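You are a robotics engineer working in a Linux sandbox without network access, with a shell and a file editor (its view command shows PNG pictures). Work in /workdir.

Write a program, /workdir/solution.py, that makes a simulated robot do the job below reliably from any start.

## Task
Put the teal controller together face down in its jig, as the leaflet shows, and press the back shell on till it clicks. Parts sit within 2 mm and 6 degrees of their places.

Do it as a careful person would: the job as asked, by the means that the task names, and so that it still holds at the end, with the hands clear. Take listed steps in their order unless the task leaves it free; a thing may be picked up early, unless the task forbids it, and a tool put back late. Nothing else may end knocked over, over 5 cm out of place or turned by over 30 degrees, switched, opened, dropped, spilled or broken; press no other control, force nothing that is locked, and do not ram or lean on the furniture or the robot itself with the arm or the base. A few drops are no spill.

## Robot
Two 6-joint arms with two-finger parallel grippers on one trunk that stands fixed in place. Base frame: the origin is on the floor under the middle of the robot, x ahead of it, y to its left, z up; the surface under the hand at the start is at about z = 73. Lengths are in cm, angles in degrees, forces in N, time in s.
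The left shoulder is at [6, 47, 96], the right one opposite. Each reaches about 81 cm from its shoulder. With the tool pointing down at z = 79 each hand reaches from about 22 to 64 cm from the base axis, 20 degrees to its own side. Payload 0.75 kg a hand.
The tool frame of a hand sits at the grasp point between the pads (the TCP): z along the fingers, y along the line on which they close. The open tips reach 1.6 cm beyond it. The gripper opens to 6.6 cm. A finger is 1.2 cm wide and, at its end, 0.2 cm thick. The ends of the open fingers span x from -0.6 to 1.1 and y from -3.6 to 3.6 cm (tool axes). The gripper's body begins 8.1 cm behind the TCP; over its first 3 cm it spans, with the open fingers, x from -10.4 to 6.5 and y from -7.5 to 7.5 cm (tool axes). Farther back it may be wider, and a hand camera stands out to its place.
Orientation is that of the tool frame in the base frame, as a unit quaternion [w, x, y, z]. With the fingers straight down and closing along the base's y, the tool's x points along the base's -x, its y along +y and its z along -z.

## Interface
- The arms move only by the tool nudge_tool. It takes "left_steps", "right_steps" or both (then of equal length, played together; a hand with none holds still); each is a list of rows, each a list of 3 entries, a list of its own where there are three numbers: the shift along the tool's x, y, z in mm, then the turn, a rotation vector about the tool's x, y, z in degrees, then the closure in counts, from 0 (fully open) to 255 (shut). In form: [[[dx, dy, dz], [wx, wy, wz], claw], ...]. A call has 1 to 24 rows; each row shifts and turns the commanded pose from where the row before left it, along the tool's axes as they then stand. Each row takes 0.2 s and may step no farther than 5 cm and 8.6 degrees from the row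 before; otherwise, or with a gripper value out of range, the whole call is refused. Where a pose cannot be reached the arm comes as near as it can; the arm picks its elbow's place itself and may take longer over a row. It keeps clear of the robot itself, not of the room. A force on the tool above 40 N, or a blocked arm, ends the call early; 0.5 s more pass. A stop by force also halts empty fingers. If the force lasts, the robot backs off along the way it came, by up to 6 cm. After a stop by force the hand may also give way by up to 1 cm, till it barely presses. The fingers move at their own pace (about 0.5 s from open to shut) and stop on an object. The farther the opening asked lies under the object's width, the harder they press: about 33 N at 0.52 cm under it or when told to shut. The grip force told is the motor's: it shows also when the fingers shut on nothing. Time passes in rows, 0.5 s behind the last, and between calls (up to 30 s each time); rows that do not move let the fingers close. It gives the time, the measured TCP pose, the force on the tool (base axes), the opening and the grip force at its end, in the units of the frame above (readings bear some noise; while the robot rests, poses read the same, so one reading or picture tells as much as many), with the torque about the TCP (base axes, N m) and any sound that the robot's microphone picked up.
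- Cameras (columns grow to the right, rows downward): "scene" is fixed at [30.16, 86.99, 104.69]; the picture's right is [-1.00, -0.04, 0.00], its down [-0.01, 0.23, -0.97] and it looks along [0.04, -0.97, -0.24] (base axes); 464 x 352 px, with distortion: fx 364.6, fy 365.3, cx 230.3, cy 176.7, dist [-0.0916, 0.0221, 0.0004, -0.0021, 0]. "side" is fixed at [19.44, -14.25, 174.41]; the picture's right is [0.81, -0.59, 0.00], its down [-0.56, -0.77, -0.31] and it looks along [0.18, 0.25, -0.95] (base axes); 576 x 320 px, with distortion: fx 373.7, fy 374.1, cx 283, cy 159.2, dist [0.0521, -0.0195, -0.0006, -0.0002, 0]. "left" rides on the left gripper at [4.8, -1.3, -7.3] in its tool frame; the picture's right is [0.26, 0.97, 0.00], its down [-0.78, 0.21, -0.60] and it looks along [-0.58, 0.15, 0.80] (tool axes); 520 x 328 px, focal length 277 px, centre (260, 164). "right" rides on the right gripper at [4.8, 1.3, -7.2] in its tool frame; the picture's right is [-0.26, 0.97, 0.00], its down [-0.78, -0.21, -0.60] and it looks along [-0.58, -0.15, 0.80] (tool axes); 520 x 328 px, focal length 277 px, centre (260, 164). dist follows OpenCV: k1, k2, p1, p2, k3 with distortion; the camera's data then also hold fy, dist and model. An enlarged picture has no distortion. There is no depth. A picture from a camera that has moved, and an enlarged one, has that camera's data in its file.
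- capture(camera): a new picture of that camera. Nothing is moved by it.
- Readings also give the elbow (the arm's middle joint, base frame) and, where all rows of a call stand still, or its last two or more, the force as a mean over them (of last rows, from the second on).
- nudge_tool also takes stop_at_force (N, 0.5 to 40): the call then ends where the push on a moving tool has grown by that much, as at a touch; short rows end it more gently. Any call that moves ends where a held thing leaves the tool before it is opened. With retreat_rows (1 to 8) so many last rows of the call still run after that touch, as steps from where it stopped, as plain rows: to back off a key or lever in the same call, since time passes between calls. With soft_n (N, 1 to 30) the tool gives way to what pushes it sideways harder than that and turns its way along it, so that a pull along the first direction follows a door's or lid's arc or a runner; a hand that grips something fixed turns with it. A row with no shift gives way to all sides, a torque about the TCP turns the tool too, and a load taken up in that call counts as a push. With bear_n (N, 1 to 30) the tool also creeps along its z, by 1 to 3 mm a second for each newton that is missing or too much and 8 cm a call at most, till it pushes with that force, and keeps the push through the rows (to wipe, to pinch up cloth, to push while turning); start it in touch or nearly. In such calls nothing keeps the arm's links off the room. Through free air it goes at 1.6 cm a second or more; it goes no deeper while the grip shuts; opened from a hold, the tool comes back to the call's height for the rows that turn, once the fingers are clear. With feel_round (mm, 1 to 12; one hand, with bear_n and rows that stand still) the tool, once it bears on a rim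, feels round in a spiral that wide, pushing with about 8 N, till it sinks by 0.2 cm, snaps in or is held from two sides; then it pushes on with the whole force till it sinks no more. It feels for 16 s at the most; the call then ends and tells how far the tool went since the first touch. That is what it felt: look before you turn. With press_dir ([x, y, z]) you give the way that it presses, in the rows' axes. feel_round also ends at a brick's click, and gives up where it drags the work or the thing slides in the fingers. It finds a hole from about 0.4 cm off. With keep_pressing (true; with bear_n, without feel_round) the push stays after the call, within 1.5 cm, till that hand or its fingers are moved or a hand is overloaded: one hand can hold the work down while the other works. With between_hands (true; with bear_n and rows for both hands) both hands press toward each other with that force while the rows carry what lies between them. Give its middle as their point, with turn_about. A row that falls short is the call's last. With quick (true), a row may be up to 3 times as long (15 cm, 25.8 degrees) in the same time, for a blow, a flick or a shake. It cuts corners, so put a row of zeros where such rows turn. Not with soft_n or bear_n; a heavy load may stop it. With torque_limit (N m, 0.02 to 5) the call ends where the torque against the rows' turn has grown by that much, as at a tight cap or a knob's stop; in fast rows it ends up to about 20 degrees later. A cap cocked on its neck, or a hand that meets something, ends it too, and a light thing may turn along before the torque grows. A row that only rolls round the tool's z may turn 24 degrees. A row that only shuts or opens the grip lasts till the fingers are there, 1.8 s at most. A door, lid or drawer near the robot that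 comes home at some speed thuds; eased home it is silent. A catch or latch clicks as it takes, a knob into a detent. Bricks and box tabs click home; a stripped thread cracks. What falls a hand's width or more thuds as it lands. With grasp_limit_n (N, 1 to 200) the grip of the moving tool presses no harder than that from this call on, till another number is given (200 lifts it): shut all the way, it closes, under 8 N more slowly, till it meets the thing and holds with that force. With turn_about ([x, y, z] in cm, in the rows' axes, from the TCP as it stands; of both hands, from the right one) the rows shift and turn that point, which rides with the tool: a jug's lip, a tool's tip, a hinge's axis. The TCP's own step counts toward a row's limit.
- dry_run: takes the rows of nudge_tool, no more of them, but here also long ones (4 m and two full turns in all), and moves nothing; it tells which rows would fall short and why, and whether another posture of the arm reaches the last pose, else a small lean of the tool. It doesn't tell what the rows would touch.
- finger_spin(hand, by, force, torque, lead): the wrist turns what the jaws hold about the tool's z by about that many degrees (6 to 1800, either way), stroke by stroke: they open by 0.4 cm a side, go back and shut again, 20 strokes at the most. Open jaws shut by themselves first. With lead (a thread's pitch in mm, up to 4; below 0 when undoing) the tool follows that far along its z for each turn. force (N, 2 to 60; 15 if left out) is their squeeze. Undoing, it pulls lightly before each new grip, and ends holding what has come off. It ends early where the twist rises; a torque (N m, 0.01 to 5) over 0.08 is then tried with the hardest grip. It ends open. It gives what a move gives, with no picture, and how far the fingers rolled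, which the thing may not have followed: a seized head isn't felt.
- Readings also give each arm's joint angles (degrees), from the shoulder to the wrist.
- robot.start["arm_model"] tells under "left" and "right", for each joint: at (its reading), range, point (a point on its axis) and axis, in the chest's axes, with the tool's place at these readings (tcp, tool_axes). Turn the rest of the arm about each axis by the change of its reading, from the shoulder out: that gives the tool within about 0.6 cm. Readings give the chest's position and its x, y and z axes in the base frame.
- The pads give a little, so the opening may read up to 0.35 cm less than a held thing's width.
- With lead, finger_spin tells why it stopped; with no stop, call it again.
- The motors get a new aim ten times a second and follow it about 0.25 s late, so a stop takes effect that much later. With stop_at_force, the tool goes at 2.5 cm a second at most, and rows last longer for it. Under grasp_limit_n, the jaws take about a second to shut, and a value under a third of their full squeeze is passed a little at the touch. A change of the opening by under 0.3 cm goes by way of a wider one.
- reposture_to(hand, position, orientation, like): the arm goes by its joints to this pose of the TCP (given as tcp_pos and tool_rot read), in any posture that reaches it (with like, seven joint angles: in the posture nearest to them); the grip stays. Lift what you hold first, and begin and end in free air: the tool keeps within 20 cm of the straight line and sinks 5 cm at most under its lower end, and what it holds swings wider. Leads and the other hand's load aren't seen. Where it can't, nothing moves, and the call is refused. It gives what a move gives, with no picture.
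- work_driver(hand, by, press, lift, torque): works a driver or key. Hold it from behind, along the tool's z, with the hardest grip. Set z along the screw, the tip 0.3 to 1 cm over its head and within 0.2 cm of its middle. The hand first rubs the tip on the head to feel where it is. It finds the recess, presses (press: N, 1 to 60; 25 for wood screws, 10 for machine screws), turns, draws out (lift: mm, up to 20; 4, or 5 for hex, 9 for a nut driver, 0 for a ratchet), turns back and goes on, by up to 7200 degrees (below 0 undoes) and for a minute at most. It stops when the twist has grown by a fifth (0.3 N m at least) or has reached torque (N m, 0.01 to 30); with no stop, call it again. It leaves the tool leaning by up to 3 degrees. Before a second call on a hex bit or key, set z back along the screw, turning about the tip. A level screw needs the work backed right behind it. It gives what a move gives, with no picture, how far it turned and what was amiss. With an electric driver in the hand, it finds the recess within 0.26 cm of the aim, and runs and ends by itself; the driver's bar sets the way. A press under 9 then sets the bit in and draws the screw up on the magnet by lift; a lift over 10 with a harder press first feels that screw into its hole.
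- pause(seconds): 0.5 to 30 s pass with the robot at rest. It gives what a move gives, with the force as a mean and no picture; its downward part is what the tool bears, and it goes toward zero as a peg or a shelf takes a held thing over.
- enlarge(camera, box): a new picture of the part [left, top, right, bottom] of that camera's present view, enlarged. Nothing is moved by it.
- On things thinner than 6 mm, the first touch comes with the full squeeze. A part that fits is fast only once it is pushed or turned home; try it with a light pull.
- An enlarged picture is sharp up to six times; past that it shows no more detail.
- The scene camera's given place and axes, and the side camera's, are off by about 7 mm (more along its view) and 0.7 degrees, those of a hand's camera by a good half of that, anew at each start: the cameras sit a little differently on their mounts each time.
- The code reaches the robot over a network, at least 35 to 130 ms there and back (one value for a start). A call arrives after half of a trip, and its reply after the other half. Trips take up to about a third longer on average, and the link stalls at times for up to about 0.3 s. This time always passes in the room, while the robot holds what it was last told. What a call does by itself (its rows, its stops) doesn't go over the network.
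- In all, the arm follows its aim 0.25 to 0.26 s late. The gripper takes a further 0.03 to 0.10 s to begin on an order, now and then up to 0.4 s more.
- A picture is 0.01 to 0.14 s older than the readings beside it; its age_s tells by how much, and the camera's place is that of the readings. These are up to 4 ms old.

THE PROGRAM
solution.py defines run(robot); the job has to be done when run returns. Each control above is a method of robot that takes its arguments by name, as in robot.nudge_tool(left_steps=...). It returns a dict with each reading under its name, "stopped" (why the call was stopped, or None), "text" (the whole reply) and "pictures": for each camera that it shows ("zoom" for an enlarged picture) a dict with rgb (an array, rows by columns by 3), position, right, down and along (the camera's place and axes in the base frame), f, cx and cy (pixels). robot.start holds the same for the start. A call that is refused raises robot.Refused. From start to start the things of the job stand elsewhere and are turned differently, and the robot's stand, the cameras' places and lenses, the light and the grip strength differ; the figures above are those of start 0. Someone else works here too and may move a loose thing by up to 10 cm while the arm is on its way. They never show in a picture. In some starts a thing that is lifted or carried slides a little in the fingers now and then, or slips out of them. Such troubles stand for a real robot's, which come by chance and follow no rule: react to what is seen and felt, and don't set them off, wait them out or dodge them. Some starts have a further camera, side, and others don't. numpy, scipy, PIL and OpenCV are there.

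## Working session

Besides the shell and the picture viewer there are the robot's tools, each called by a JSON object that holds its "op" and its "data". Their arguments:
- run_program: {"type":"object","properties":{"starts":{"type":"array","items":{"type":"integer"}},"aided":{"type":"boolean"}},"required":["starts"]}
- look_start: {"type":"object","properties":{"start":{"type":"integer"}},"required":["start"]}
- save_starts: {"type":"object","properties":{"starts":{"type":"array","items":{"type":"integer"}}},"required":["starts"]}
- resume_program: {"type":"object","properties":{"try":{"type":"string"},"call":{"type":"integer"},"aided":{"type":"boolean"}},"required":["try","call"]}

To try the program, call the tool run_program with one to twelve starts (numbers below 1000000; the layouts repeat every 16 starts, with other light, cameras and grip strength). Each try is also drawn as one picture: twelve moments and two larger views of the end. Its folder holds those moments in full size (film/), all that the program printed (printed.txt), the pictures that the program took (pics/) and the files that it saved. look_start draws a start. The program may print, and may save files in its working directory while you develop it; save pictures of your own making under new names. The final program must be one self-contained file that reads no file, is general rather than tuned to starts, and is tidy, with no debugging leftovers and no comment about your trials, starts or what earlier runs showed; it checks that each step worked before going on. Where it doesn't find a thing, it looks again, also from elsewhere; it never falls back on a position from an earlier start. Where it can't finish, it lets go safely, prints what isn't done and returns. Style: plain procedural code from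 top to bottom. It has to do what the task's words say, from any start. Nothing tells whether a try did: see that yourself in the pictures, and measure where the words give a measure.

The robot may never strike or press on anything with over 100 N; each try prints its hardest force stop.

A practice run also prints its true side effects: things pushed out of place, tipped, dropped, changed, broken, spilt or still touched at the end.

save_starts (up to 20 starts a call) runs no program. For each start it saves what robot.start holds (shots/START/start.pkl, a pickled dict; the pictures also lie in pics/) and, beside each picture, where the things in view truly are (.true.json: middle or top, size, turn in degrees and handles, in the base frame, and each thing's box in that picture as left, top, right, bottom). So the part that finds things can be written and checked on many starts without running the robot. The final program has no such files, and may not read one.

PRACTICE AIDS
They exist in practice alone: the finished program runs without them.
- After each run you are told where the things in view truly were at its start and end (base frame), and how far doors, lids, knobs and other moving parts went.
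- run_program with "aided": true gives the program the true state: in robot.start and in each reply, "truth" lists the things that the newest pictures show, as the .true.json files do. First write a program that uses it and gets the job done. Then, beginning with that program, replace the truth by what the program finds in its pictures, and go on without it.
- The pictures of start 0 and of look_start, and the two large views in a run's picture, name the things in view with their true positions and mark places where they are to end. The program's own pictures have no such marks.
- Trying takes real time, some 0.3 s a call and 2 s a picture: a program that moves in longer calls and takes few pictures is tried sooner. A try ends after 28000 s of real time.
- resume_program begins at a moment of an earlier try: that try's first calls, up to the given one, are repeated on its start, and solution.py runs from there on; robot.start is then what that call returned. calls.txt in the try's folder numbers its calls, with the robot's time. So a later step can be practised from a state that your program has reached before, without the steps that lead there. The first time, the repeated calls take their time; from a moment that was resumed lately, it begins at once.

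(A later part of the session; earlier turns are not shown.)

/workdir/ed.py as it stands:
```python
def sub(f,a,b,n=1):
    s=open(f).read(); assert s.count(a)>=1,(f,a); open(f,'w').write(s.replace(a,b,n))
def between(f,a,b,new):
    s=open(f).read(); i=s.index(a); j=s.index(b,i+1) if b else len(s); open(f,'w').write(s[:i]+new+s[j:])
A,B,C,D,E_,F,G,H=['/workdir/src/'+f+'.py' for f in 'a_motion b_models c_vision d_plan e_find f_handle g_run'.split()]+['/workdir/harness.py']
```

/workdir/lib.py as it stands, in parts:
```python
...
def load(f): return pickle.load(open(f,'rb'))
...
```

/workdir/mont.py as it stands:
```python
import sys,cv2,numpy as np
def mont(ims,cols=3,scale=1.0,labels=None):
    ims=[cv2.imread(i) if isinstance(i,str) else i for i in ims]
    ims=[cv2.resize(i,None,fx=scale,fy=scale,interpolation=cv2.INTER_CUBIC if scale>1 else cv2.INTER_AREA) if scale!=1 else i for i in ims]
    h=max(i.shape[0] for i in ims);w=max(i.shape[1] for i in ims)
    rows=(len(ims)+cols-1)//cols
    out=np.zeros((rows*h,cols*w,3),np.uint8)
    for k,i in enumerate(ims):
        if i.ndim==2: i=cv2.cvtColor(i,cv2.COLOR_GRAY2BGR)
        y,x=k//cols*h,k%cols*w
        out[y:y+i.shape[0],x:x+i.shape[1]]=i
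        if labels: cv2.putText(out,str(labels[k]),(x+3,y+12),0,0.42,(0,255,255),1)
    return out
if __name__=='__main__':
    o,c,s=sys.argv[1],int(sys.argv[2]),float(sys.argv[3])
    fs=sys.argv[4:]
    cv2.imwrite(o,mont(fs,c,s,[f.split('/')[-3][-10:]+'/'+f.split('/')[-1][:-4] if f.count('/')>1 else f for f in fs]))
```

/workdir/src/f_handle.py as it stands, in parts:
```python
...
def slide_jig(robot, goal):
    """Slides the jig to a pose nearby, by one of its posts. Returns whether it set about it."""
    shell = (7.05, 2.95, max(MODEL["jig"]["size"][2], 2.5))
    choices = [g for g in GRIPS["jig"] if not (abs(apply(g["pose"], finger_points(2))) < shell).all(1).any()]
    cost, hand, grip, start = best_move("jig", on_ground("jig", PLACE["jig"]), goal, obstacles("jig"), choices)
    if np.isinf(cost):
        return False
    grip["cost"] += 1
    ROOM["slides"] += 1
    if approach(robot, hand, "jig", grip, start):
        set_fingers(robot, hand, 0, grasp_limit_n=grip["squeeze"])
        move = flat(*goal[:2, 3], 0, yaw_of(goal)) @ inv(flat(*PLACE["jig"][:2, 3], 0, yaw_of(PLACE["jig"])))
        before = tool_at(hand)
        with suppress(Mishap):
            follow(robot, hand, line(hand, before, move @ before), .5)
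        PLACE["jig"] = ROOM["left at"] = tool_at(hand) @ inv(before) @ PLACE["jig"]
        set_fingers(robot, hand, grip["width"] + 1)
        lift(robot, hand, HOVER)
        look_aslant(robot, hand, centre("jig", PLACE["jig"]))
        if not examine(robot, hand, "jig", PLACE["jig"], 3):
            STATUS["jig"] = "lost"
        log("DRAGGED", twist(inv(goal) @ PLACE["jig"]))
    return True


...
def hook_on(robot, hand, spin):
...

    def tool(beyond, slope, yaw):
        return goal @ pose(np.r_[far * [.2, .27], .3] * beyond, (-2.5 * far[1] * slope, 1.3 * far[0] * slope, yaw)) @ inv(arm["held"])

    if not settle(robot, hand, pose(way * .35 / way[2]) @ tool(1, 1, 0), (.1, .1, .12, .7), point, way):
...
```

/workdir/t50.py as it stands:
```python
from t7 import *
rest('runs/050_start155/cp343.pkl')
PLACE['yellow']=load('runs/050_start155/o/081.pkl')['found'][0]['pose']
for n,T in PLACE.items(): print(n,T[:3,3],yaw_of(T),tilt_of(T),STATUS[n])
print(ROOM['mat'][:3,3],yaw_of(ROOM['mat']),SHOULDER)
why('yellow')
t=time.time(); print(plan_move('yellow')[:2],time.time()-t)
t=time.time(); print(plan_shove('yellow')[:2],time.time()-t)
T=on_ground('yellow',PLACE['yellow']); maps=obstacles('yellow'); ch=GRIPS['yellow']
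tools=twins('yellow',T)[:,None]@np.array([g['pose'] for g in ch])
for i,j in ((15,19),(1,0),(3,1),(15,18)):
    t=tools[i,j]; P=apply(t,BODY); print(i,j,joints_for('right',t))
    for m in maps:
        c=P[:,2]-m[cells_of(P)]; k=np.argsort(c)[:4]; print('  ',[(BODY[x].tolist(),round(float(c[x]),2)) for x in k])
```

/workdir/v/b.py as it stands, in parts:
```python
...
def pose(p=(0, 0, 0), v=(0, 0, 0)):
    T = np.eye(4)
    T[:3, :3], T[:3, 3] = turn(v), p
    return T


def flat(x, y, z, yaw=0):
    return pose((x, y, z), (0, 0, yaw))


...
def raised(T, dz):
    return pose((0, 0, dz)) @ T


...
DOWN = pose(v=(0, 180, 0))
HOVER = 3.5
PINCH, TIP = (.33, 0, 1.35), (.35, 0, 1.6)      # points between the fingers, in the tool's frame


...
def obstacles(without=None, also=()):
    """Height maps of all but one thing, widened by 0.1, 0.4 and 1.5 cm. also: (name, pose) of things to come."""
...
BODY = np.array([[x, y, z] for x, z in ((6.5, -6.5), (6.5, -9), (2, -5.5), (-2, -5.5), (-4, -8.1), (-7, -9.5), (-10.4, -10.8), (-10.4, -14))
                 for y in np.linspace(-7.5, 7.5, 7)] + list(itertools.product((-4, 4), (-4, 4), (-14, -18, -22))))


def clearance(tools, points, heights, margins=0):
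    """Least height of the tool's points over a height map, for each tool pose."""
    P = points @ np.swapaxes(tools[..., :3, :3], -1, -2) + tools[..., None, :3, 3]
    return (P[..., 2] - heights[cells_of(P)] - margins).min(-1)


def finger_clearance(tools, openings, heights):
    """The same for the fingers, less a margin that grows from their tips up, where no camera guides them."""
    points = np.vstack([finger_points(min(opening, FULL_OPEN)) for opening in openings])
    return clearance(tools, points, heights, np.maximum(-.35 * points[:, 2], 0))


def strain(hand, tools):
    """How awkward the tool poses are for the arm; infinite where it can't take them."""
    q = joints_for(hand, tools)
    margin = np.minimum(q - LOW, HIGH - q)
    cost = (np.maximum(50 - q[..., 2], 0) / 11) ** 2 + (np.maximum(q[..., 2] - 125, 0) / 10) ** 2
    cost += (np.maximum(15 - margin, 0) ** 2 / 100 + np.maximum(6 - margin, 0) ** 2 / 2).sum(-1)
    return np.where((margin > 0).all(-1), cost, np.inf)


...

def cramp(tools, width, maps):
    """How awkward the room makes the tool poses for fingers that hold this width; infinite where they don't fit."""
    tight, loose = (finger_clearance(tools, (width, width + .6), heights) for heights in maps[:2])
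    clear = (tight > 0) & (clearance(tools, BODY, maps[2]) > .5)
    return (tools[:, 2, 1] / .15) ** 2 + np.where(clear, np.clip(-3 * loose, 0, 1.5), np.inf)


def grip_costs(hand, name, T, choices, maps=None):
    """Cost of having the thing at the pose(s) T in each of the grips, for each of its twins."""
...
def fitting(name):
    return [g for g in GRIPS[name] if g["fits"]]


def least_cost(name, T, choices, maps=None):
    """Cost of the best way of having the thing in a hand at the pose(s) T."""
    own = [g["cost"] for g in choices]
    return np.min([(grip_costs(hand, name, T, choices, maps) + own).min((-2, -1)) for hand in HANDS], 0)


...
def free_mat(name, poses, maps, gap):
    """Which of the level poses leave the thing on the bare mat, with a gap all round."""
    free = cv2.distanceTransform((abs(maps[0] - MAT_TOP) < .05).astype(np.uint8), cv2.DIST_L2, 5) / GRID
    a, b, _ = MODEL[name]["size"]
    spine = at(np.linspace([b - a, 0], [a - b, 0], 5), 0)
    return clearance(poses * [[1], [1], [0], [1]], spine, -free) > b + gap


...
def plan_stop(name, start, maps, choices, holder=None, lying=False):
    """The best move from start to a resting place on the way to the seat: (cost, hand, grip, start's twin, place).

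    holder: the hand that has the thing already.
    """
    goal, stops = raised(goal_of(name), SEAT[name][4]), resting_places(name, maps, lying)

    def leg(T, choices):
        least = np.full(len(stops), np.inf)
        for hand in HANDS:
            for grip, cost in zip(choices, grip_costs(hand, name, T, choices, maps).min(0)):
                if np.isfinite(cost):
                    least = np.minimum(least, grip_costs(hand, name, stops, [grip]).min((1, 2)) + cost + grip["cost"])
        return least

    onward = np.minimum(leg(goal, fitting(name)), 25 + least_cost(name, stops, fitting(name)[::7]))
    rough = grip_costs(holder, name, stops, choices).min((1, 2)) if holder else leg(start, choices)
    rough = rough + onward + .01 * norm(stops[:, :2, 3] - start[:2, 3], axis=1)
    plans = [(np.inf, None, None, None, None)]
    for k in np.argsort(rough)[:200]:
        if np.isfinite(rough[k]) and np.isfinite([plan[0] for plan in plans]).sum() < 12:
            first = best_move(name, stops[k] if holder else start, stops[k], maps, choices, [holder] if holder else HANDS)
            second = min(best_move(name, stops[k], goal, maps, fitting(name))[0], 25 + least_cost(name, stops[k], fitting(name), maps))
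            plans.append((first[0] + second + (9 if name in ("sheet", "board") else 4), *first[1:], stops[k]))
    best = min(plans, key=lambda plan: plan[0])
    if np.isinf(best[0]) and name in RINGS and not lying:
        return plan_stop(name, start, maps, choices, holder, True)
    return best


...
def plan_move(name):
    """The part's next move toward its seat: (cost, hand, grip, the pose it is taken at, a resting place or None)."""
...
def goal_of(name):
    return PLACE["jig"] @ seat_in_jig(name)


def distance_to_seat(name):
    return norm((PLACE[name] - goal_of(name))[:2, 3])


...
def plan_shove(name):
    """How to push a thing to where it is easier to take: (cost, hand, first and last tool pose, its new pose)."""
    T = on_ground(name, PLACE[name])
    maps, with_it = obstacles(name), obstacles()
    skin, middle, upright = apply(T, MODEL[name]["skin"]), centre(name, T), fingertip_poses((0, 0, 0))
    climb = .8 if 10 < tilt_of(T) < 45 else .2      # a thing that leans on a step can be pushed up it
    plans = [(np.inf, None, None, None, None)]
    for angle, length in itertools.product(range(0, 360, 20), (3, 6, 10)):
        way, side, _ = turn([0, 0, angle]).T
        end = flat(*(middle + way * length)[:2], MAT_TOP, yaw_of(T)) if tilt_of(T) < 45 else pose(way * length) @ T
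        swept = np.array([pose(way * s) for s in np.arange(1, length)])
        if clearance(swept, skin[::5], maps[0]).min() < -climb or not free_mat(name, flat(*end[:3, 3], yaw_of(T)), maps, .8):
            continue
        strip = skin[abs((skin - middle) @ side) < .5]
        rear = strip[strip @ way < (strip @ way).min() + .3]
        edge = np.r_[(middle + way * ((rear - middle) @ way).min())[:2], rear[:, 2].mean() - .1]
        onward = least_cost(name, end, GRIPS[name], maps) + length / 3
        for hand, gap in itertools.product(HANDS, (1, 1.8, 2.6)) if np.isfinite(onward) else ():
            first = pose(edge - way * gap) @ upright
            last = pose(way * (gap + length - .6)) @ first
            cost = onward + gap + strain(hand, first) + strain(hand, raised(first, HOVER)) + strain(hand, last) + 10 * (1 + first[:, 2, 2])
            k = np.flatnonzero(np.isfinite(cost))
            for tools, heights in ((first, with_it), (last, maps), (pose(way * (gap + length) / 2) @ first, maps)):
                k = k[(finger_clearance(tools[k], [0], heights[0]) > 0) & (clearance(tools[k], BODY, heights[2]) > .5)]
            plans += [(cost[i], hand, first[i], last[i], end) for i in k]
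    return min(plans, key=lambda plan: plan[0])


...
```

```bash
cd /workdir; python3 - <<'E'
import pickle,glob
d=pickle.load(open(sorted(glob.glob('shots/*/start.pkl'))[0],'rb'))
print(d['arm_model']['right']['range'])
E
awk '{split($2,a,"c"); if (a[2]>=1020) print}' runs/050_start154/log.txt | grep -v "^ *File\|^ *#" | head -30 | cut -c1-220; grep -n "DEVIATE\|STOPPED\|BLOCKED" runs/050*/log.txt runs/046*/log.txt| cut -c1-250; tail -8 runs/050_start154/calls.txt | cut -c1-400; cat runs/050_start154/printed.txt
```

```text
[[-175.0, 175.0], [-104.0, 70.0], [0.0, 0.0], [2.0, 178.0], [-175.0, 175.0], [-105.0, 126.0], [-175.0, 175.0]]
1501.8 c1023 see#201 under [-0.08 -0.33 -0.13  0.2   0.52  0.04] seen 0.73 share 0.82
1501.8 c1024 see#202 back r r0.4 q 0.80 seen 0.71 paint 1.00 share 0.92 next 0.80 [ 50.7  -10.74  75.83] yaw -89.4 tilt 0.6 err [-0.09 -0.45] yaw -0.4 tilt(true) 0 z 0.03 0.3s
1501.8 c1024 SEATED back [ 0.06  0.01  0.   -0.66 -0.22  0.15] 0.09 [75.8, 77.5] 0
1510.4 c1027 see#203 under [ 0.01 -0.01  0.07 -0.14 -0.08 -0.29] seen 0.79 share 0.89
1510.4 c1028 see#204 back r r0.4 q 0.85 seen 0.76 paint 1.00 share 1.00 next 0.85 [ 50.77 -10.8   75.84] yaw -89.6 tilt 1.1 err [-0.05 -0.49] yaw -0.6 tilt(true) 0 z 0.04 0.3s
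1510.4 c1028 SEATED back [ 0.05  0.02 -0.    1.03 -0.6   0.25] 0.03 [75.8, 77.5] 0
1516.6 c1031 settled 2 [-0.28 -0.62 -0.46  0.13  0.02  0.03]
1519.3 c1033 PRESS 6.0 [ 0.09 -0.1   0.17] [ 2.3  2.7 11.5]
1520.7 c1034 PRESS 14.0 [ 0.07 -0.13  0.15] [ 3.   3.9 19.6]
1522.0 c1035 PRESS 20 [ 0.02 -0.14  0.14] [ 4.9  4.2 25.2]
1525.0 c1036 PRESS 0 [ 0.04 -0.07  0.2 ] [7.4 5.5 2.3]
1526.8 c1037 AWAY [ 1.95 -4.38  0.04  0.02  0.4  -9.88]
1530.4 c1039 see#205 jig r r1.5 q 0.90 seen 0.82 paint 0.49 share 0.36 next 0.90 [ 50.77 -10.78  73.57] yaw -89.4 tilt 0.8 err [-0.01 -0.46] yaw -0.4 tilt(true) 0 z -0.03 0.2s
1532.6 c1041 settled 2 [-0.16 -0.23 -0.07 -0.12  0.32  0.11]
1532.6 c1042 see#206 jig r r0.6 q 0.93 seen 0.84 paint 1.00 share 0.31 next 0.93 [ 50.78 -10.78  73.6 ] yaw -89.5 tilt 0.6 err [-0.   -0.47] yaw -0.5 tilt(true) 0 z 0.00 0.2s
1534.8 c1044 settled 2 [ 0.22  0.19 -0.12 -0.17  0.23 -0.03]
1539.0 c1047 STOPPED stopped in row 1 (right hand): the force on the tool passed its limit at 40 N (the readings are from after the stop); the commanded pose is now the measured one
1539.0 c1047 AWAY [ 1.56 -3.34 -0.29 -1.5  -0.97 -7.02]
1547.7 c1050 CRASH Traceback (most recent call last):
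    if STATE['calls']==1050: raise RuntimeError('dev cap')
1547.7 c1050 END
runs/050_start146/log.txt:399: 922.4 c591 BLOCKED [-0.04  1.58  0.21  0.62 -0.8   1.68] [-0.02  0.84 -2.1  -0.27  0.11 -0.43]
runs/050_start147/log.txt:439: 946.1 c647 DEVIATE right aim [ 37.5   61.48  50.74   8.92  66.92 141.17] q [ 37.92  57.83  48.45   9.97  64.75 141.33] []
runs/050_start150/log.txt:388: 966.1 c613 BLOCKED [-0.2   0.64  1.36 -0.21  0.38  1.5 ] [ 1.22 -0.1  -2.73  0.6   0.47  0.08]
runs/050_start152/log.txt:394: 907.2 c563 DEVIATE right aim [ 37.28  59.66  55.51   4.91  60.29 156.8 ] q [ 37.48  55.63  52.99   5.96  58.59 156.86] []
runs/050_start154/log.txt:57: 273.9 c113 STOPPED stopped in row 6 (left hand): the held thing left the tool; the commanded pose is now the measured one
runs/050_start154/log.txt:70: 306.9 c132 STOPPED stopped in row 13 (right hand): the held thing left the tool; the commanded pose is now the measured one
runs/050_start154/log.txt:71: 306.9 c132 DEVIATE right aim [15.95 61.33 45.72 46.15 64.88 88.55] q [ 30.76  59.13  51.62  43.89  50.73 102.81] []
runs/050_start154/log.txt:684:1438.9 c979 DEVIATE right aim [ 36.66  57.94  55.76   5.11  68.15 152.6 ] q [ 36.98  54.42  53.89   5.59  67.79 152.62] []
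runs/050_start154/log.txt:731:1539.0 c1047 STOPPED stopped in row 1 (right hand): the force on the tool passed its limit at 40 N (the readings are from after the stop); the commanded pose is now the measured one
runs/050_start157/log.txt:429: 939.3 c621 DEVIATE right aim [39.96 59.32 55.21 -5.61 68.66 61.93] q [39.8  55.43 52.4  -6.85 68.07 61.79] []
runs/050_start158/log.txt:480:1024.2 c691 DEVIATE right aim [ 43.63  62.06  50.82   3.32  57.72 157.93] q [ 43.82  58.53  48.29   4.23  55.58 157.42] []
runs/050_start159/log.txt:423: 864.4 c610 DEVIATE right aim [ 42.98  59.8   57.59   6.27  51.31 159.7 ] q [ 43.2   55.72  55.12   6.82  48.51 159.92] []
runs/046_start128/log.txt:365: 749.6 c491 DEVIATE left aim [44.94 57.86 56.12  3.71 64.5   2.26] q [45.19 54.23 54.52  3.85 62.5   2.35] []
runs/046_start130/log.txt:47: 241.2 c100 STOPPED stopped in row 17 (left hand): the held thing left the tool; the commanded pose is now the measured one
runs/046_start130/log.txt:48: 241.2 c100 DEVIATE left aim [ 54.75  45.35  68.98 -15.84  71.89 -58.66] q [ 46.69  48.25  65.5  -15.07  65.5  -92.79] []
runs/046_start130/log.txt:492:1094.5 c697 BLOCKED [-0.29  0.84 -0.33 -0.18 -1.08  1.68] [ 0.69 -1.93 -1.87  0.06 -0.34 -0.64]
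runs/046_start130/log.txt:503:1107.8 c712 BLOCKED [-0.14  0.39 -0.41 -0.12 -1.56  1.41] [ 1.21 -1.55 -1.   -0.4  -0.16 -0.25]
runs/046_start131/log.txt:516:1106.7 c774 DEVIATE right aim [ 37.99  60.51  53.4    9.4   64.43 141.01] q [ 37.86  56.53  51.1   10.69  63.09 140.84] []
runs/046_start133/log.txt:341: 726.1 c476 DEVIATE right aim [ 44.19  60.27  51.79  -0.71  73.18 147.41] q [ 44.28  56.54  50.09  -0.03  72.42 147.51] []
runs/046_start135/log.txt:182: 508.9 c297 BLOCKED [ 0.15  1.75  1.64  0.01 -0.33 -0.32] [ 1.48 -6.57 -8.32 -0.4   0.6   0.08]
runs/046_start135/log.txt:339: 747.5 c459 BLOCKED [-0.06  1.58  0.6  -0.26 -0.63 -0.35] [ 1.22 -1.08 -5.92 -0.25  0.3   0.12]
runs/046_start135/log.txt:353: 761.4 c474 BLOCKED [ 0.18  1.53  0.27 -0.12 -0.79  0.08] [ 0.09 -1.1  -5.94 -0.19  0.33  0.24]
runs/046_start135/log.txt:365: 776.5 c492 BLOCKED [ 0.19  1.5   0.85 -0.48  0.58  0.55] [ 1.16 -2.45 -4.89 -0.44  0.75  0.15]
runs/046_start135/log.txt:380: 789.9 c507 BLOCKED [ 0.26  1.61 -0.17 -0.53 -0.71  0.14] [ 0.22 -0.83 -6.43 -0.27  0.27  0.18]
runs/046_start135/log.txt:393: 803.7 c522 BLOCKED [-0.12  1.64  0.57 -0.36 -1.07  0.63] [ 1.15 -0.28 -6.05 -0.46  0.35 -0.08]
runs/046_start135/log.txt:406: 815.2 c535 BLOCKED [0.32 1.56 0.49 0.   0.31 0.17] [ 0.61 -3.28 -4.33 -0.5   0.71  0.16]
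runs/046_start135/log.txt:417: 829.0 c550 BLOCKED [ 0.29  1.55  0.48 -0.07  0.25 -0.21] [ 0.71 -2.33 -4.67 -0.26  0.39  0.09]
runs/046_start135/log.txt:430: 849.8 c565 BLOCKED [ 0.1   1.78  0.32  0.15 -0.1  -0.55] [-0.52  1.29 -3.88 -0.46  0.53  0.11]
runs/046_start135/log.txt:442: 876.0 c585 BLOCKED [ 0.41  1.74  1.2  -0.13  0.18  0.43] [ 0.73 -2.57 -4.21 -0.37  0.63  0.1 ]
runs/046_start135/log.txt:459: 898.7 c602 BLOCKED [ 0.01  1.77  0.64  0.51 -0.23 -0.55] [-0.78  1.61 -4.6  -0.49  0.61  0.01]
runs/046_start135/log.txt:473: 923.6 c622 BLOCKED [ 0.59  1.53  0.74 -0.62  0.73  1.18] [ 0.57 -2.97 -4.57 -0.39  0.67  0.23]
runs/046_start135/log.txt:490: 938.6 c639 BLOCKED [-0.04  1.56 -0.13 -0.03 -1.55 -0.31] [ 0.81  0.4  -5.75 -0.18  0.27 -0.15]
runs/046_start135/log.txt:504: 958.2 c653 BLOCKED [ 0.02  1.54  0.33  0.24  0.03 -0.19] [-0.75  1.5  -4.36 -0.49  0.57 -0.01]
runs/046_start135/log.txt:515: 982.7 c672 BLOCKED [ 0.55  1.56  1.2  -0.19  0.16  0.5 ] [ 0.07 -2.37 -4.46 -0.36  0.6   0.15]
runs/046_start135/log.txt:531:1000.7 c691 BLOCKED [ 0.03  1.74  1.42 -0.99  0.33  1.54] [ 0.99 -2.18 -4.82 -0.21  0.49  0.14]
runs/046_start135/log.txt:548:1017.4 c708 BLOCKED [-0.11  1.55  0.88 -0.03  0.3   0.09] [ 1.55 -1.82 -4.8  -0.44  0.63 -0.04]
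runs/046_start135/log.txt:563:1031.8 c725 BLOCKED [-0.04  1.69  1.04  0.01  0.47  0.36] [ 1.31 -2.03 -4.18 -0.41  0.55 -0.11]
runs/046_start135/log.txt:578:1045.2 c740 BLOCKED [ 0.01  1.53  0.6  -0.09 -0.08  0.06] [ 1.17 -1.54 -4.58 -0.5   0.69  0.03]
runs/046_start135/log.txt:591:1066.1 c755 BLOCKED [-0.24  1.55  0.78  0.1  -0.13 -0.35] [-2.04  1.38 -4.31 -0.59  0.64 -0.01]
runs/046_start135/log.txt:603:1094.4 c779 BLOCKED [ 0.05  1.67  1.36 -0.32  0.    0.78] [ 1.18 -2.38 -4.51 -0.25  0.66  0.1 ]
runs/046_start135/log.txt:624:1110.7 c796 BLOCKED [-0.1   1.72  0.78 -0.21  0.15  0.03] [ 1.6  -1.87 -4.83 -0.32  0.5   0.08]
runs/046_start135/log.txt:639:1126.7 c814 BLOCKED [ 0.09  1.51  0.75 -0.07  0.68  0.36] [ 0.94 -2.36 -4.64 -0.27  0.68  0.  ]
runs/046_start135/log.txt:655:1143.7 c834 BLOCKED [ 0.18  1.71  0.87 -0.63  0.26  0.67] [ 1.14 -2.27 -4.51 -0.39  0.45  0.09]
runs/046_start135/log.txt:673:1163.4 c856 BLOCKED [ 0.32  1.77  1.27 -0.71  0.67  1.1 ] [ 0.5  -2.35 -4.72 -0.25  0.51  0.15]
runs/046_start135/log.txt:693:1177.7 c871 BLOCKED [-0.17  1.53  0.6  -0.51  0.48  0.77] [ 1.82 -1.88 -4.86 -0.32  0.48  0.  ]
runs/046_start135/log.txt:884:1404.0 c1060 BLOCKED [ 0.08  1.63  0.35 -0.   -1.27  0.03] [-0.22 -0.14 -2.99 -0.06  0.17 -0.  ]
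runs/046_start135/log.txt:896:1415.7 c1072 BLOCKED [ 0.28  1.76  0.42 -0.22 -1.3  -0.37] [-0.34 -0.17 -2.43 -0.15  0.26  0.08]
runs/046_start135/log.txt:908:1427.2 c1083 BLOCKED [-0.16  1.68  0.76 -0.27 -1.38 -0.84] [-0.78 -0.67 -4.39 -0.14  0.34  0.09]
runs/046_start138/log.txt:300: 721.9 c462 BLOCKED [-0.39  1.63  0.01 -0.18 -1.42 -0.37] [ 0.99  0.51 -1.56 -0.25  0.04  0.02]
runs/046_start138/log.txt:490:1044.6 c699 BLOCKED [-0.76  1.68  0.38 -0.21  0.42  0.32] [ 1.05 -3.54 -6.19 -0.19  0.65 -0.1 ]
runs/046_start142/log.txt:36: 197.4 c85 BLOCKED [ 0.21  1.71  0.87 -0.59  0.02  0.94] [-1.09  0.75 -2.19  0.13  0.42 -0.1 ]
runs/046_start142/log.txt:435: 876.1 c581 DEVIATE right aim [ 43.83  60.99  53.57   4.12  55.35 156.8 ] q [ 43.72  57.35  50.88   4.85  53.22 157.05] []
runs/046_start67/log.txt:428: 853.8 c609 DEVIATE right aim [ 37.93  60.61  53.09   9.28  65.04 140.66] q [ 37.92  56.65  50.82  10.68  63.51 140.6 ] []
runs/046_start90/log.txt:195: 533.9 c323 DEVIATE right aim [ 39.91  71.    23.    26.51  89.99 128.96] q [ 39.83  70.1   26.69  26.3   88.48 128.33] []
runs/046_start90/log.txt:196: 542.1 c331 BLOCKED [ 0.07  1.19 -1.53 -0.22  0.8   0.51] [ -1.4    2.48 -54.76  -1.68   1.87   0.94]
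runs/046_start90/log.txt:338: 851.8 c555 BLOCKED [-0.94  1.23  0.16 -0.5  -1.5   0.5 ] [ 0.47 -0.62 -1.26 -0.14  0.25 -0.06]
runs/046_start90/log.txt:381: 945.9 c616 STOPPED stopped in row 3 (right hand): the force on the tool passed its limit at 43 N (the readings are from after the stop); the commanded pose is now the measured one
runs/046_start90/log.txt:382: 945.9 c616 DEVIATE right aim [  7.68  27.7  124.2   18.51  42.38  28.41] q [  8.16  23.63 124.09  19.29  44.96  28.51] []
1043 1534.0 s nudge_tool
1044 1534.8 s nudge_tool
1045 1535.8 s nudge_tool
1046 1538.1 s nudge_tool
1047 1539.0 s nudge_tool
1048 1540.3 s nudge_tool
1049 1542.0 s nudge_tool
1050 1547.7 s nudge_tool
CRASH
```

```bash
cd /workdir; rm -rf src_bak7; cp -r src src_bak7; python3 - <<'E'
from ed import *
sub(D,'''(-14, -18, -22))))
''','''(-14, -18, -22))))
CORE = np.where(abs(BODY[:, :1]) > 5, BODY * [1, .4, 1], BODY)      # the same with the camera brackets no wider than they are
LAST_RESORT = 100
''',1)
sub(D,'''def cramp(tools, width, maps):''','''def crowding(tools, maps):
    """Cost of the room that the tool poses leave the gripper's body: none where it is ample, infinite where it would touch."""
    return np.select([clearance(tools, BODY, maps[2]) > .5, clearance(tools, CORE, maps[1]) > .8], [0, LAST_RESORT], np.inf)


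def cramp(tools, width, maps):''',1)
sub(D,'''    clear = (tight > 0) & (clearance(tools, BODY, maps[2]) > .5)
    return (tools[:, 2, 1] / .15) ** 2 + np.where(clear, np.clip(-3 * loose, 0, 1.5), np.inf)''',
'''    return (tools[:, 2, 1] / .15) ** 2 + np.where(tight > 0, np.clip(-3 * loose, 0, 1.5), np.inf) + crowding(tools, maps)''',1)
sub(D,'''    if np.isinf(best[0]) and name in RINGS and not lying:
        return plan_stop(name, start, maps, choices, holder, True)
    return best''','''    if best[0] > LAST_RESORT and name in RINGS and not lying:
        return min(best, plan_stop(name, start, maps, choices, holder, True), key=lambda plan: plan[0])
    return best''',1)
sub(D,'''                k = k[(finger_clearance(tools[k], [0], heights[0]) > 0) & (clearance(tools[k], BODY, heights[2]) > .5)]
''','''                cost[k] += np.where(finger_clearance(tools[k], [0], heights[0]) > 0, crowding(tools[k], heights), np.inf)
                k = np.flatnonzero(np.isfinite(cost))
''',1)
sub(F,'''    if np.isinf(cost):
        return False
    grip["cost"] += 1''','''    if cost > LAST_RESORT:
        return False
    grip["cost"] += 1''',1)
sub(F,'''
    def tool(beyond, slope, yaw):
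        return goal @ pose(np.r_[far * [.2, .27], .3] * beyond,''','''    offset = np.r_[far * [.15, .27], .3]
    if distance_to_seat("back") < 1.5:      # it came to lie askew before, so the aim goes a little the other way
        offset[0] -= np.clip(.2 * (inv(goal) @ PLACE["back"])[0, 3], -.05, .05)

    def tool(beyond, slope, yaw):
        return goal @ pose(offset * beyond,''',1)
E
python3 t50.py | sed -n 18,22p
cat > t51.py <<'E'
# old vs new plans on saved checkpoints
import sys,glob,pickle,time,numpy as np
def ns(d):
    g={}
    for f in sorted(glob.glob(d+'/[a-y]_*.py')): exec(open(f).read(),g)
    for k in ('log','trace','shown','checkpoint'): g[k]=lambda *a:None
    return g
def rest(g,f):
    d=pickle.load(open(f,'rb'))
    for k in ('ARM','PLACE','ROOM','FITTED','STATUS'): g[k].clear(); g[k].update(d[k])
    g['MODEL']['jig']=d['jig']; return d['label']
if __name__=='__main__':
  old,new=ns('src_bak7'),ns('src'); n=0
  for run in sys.argv[1:]:
    for f in sorted(glob.glob(run+'/cp*.pkl')):
        l=rest(old,f)
        if l.startswith('over') or l=='done back': continue
        rest(new,f); name=[p for p in old['SEAT'] if p not in old['FITTED']][0]
        if old['STATUS'][name]!='loose': continue
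        a,b=old['plan_move'](name),new['plan_move'](name); n+=1
        if not (a[0]==b[0] and a[1]==b[1]): print(f,name,a[:2],b[:2],flush=True)
  print(n,'plans')
E
(timeout 200 python3 t51.py runs/050_start14[567] runs/050_start15[02] > v/r1.txt 2>&1 &) ; timeout 200 python3 t51.py runs/050_start15[46789] > v/r2.txt 2>&1; sleep 3; cat v/r1.txt v/r2.txt
```

```text
(np.float64(inf), 'left') 1.7829694747924805
(inf, None) 0.5930869579315186
15 19 [ 32.76  66.08  50.98  37.68  19.37 129.16]
   [([-10.4, -5.0, -10.8], 1.29), ([-10.4, -2.5, -10.8], 1.32), ([-7.0, -2.5, -9.5], 1.47), ([-7.0, -5.0, -9.5], 1.58)]
   [([-7.0, 0.0, -9.5], 1.26), ([-10.4, -5.0, -10.8], 1.28), ([-10.4, -2.5, -10.8], 1.32), ([-10.4, 0.0, -10.8], 1.36)]
55 plans
```

```bash
cd /workdir; cat >> t50.py <<'E'
t=tools[15,19][None]; print('cramp',cramp(t,1.4,maps),crowding(t,maps),finger_clearance(t,(1.4,2),maps[0]),clearance(t,CORE,maps[1]))
print(least_cost('yellow',T,ch,maps), ch[19]['cost'], ch[19]['fits'])
goal=raised(goal_of('yellow'),SEAT['yellow'][4])
for h in HANDS:
  c=grip_costs(h,'yellow',goal,fitting('yellow'),maps).min(0); print(h,c)
print(grip_costs('right','yellow',T,ch,maps).min(0))
E
python3 t50.py | tail -7; cat v/r1.txt; head -20 lib.py
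```

```text
   [([-10.4, -2.5, -10.8], 1.39), ([-7.0, 0.0, -9.5], 2.38), ([-7.0, -5.0, -9.5], 2.55), ([-7.0, -2.5, -9.5], 2.58)]
   [([-10.4, -2.5, -10.8], 0.79), ([-10.4, -5.0, -10.8], 1.02), ([-10.4, 0.0, -10.8], 1.4), ([-10.4, 7.5, -10.8], 1.65)]
cramp [inf] [inf] [0.62] [-0.02]
inf 3.0625 True
left [  inf  6.15 14.53   inf   inf   inf   inf   inf   inf   inf   inf   inf   inf   inf   inf   inf   inf   inf 10.38   inf   inf]
right [ inf 0.6  0.61 0.55 0.47 0.55 1.74 9.11  inf  inf  inf  inf  inf 3.7  0.84 0.49 0.5  0.62 0.79  inf  inf]
[inf inf inf inf inf inf inf inf inf inf inf inf inf inf inf inf inf inf inf inf inf inf inf inf inf inf inf inf inf inf inf inf inf inf inf inf inf inf inf inf inf]
55 plans
import glob,pickle,json,time,os,sys
for _f in sorted(glob.glob('/workdir/src/[a-y]_*.py')): exec(compile(open(_f).read(),_f,'exec'))
from mont import mont
def log(*a): pass
def checkpoint(a): pass
def trace(*a): pass
def shown(*a): pass
np.set_printoptions(precision=2,suppress=True,linewidth=200)
TRUE={'controller jig':'jig','front shell':'front','main board':'board','rubber key sheet':'sheet','back shell':'back','pouch battery':'battery','vibration motor':'motor','direction key':'key',
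 **{c+' pad button':c for c in RINGS}}
def load(f): return pickle.load(open(f,'rb'))
def true_pose(t): return flat(t['centre'][0],t['centre'][1],t['foot_top_z'][0],t['yaw'])
def truth(s):
    T={}
    for f in glob.glob(f'/workdir/shots/{s}/pics/*.true.json'):
        for t in json.load(open(f))['things']:
            if t['name'] in TRUE: T[TRUE[t['name']]]=true_pose(t)
    return T
def draw(view,items,scale=1,dim=True):
    im=np.clip(view['image'],0,255).astype('u1')[...,::-1].copy()
```

```bash
cd /workdir; python3 - <<'E'
from ed import *
sub(D,'''    return np.where((margin > 0).all(-1), cost, np.inf)''','''    return np.select([margin.min(-1) > 0, margin.min(-1) > -2], [cost, cost + LAST_RESORT], np.inf)''',1)
sub(D,'''LAST_RESORT = 100
''','',1)
sub(D,'''HOVER = 3.5
''','''HOVER = 3.5
LAST_RESORT = 100       # cost of a pose that leaves the joints or the gripper's body no room to spare
''',1)
E
cat > t52.py <<'E'
from t7 import *
rest('runs/050_start155/cp343.pkl')
PLACE['yellow']=load('runs/050_start155/o/081.pkl')['found'][0]['pose']
p=plan_move('yellow'); print(p[0],p[1],np.arcsin(p[2]['pose'][2,0])/RAD,p[4] is not None and p[4][:3,3]); print(plan_shove('yellow')[:2])
maps=obstacles('yellow')
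for x in range(68,56,-1):
    r=''
    for y in range(-20,21,1):
        T=flat(x,y,MAT_TOP)
        if not free_mat('yellow',T,maps,.2): r+=' '; continue
        c=least_cost('yellow',T,GRIPS['yellow'],maps); r+='.' if c<100 else '+' if c<1e9 else 'X'
    print(x,r)
E
python3 t52.py; (timeout 200 python3 t51.py runs/050_start14[567] runs/050_start15[02] > v/r1.txt 2>&1 &) ; timeout 200 python3 t51.py runs/050_start15[46789] > v/r2.txt 2>&1; sleep 8; cat v/r1.txt v/r2.txt
```

```text
130.51794719000026 right 39.999999999999986 False
(np.float64(178.69404932899857), 'right')
68               XXXXXXXXXXXXXX+............
67 ..........++++XXXXXXXXXXXX++.............
66 ............++XXXXXXXXXXX+...............
65  .............+XXXXXXXXX+................
64  ..............+XXXXXXX+.................
63   ...............+XXX+...................
62   ..............+X+X+....................
61   ...............+X+.....................
60  ................    ....................
59 ........              ...................
58 ...                   ...................
57 ..                    ...................
55 plans
55 plans
```

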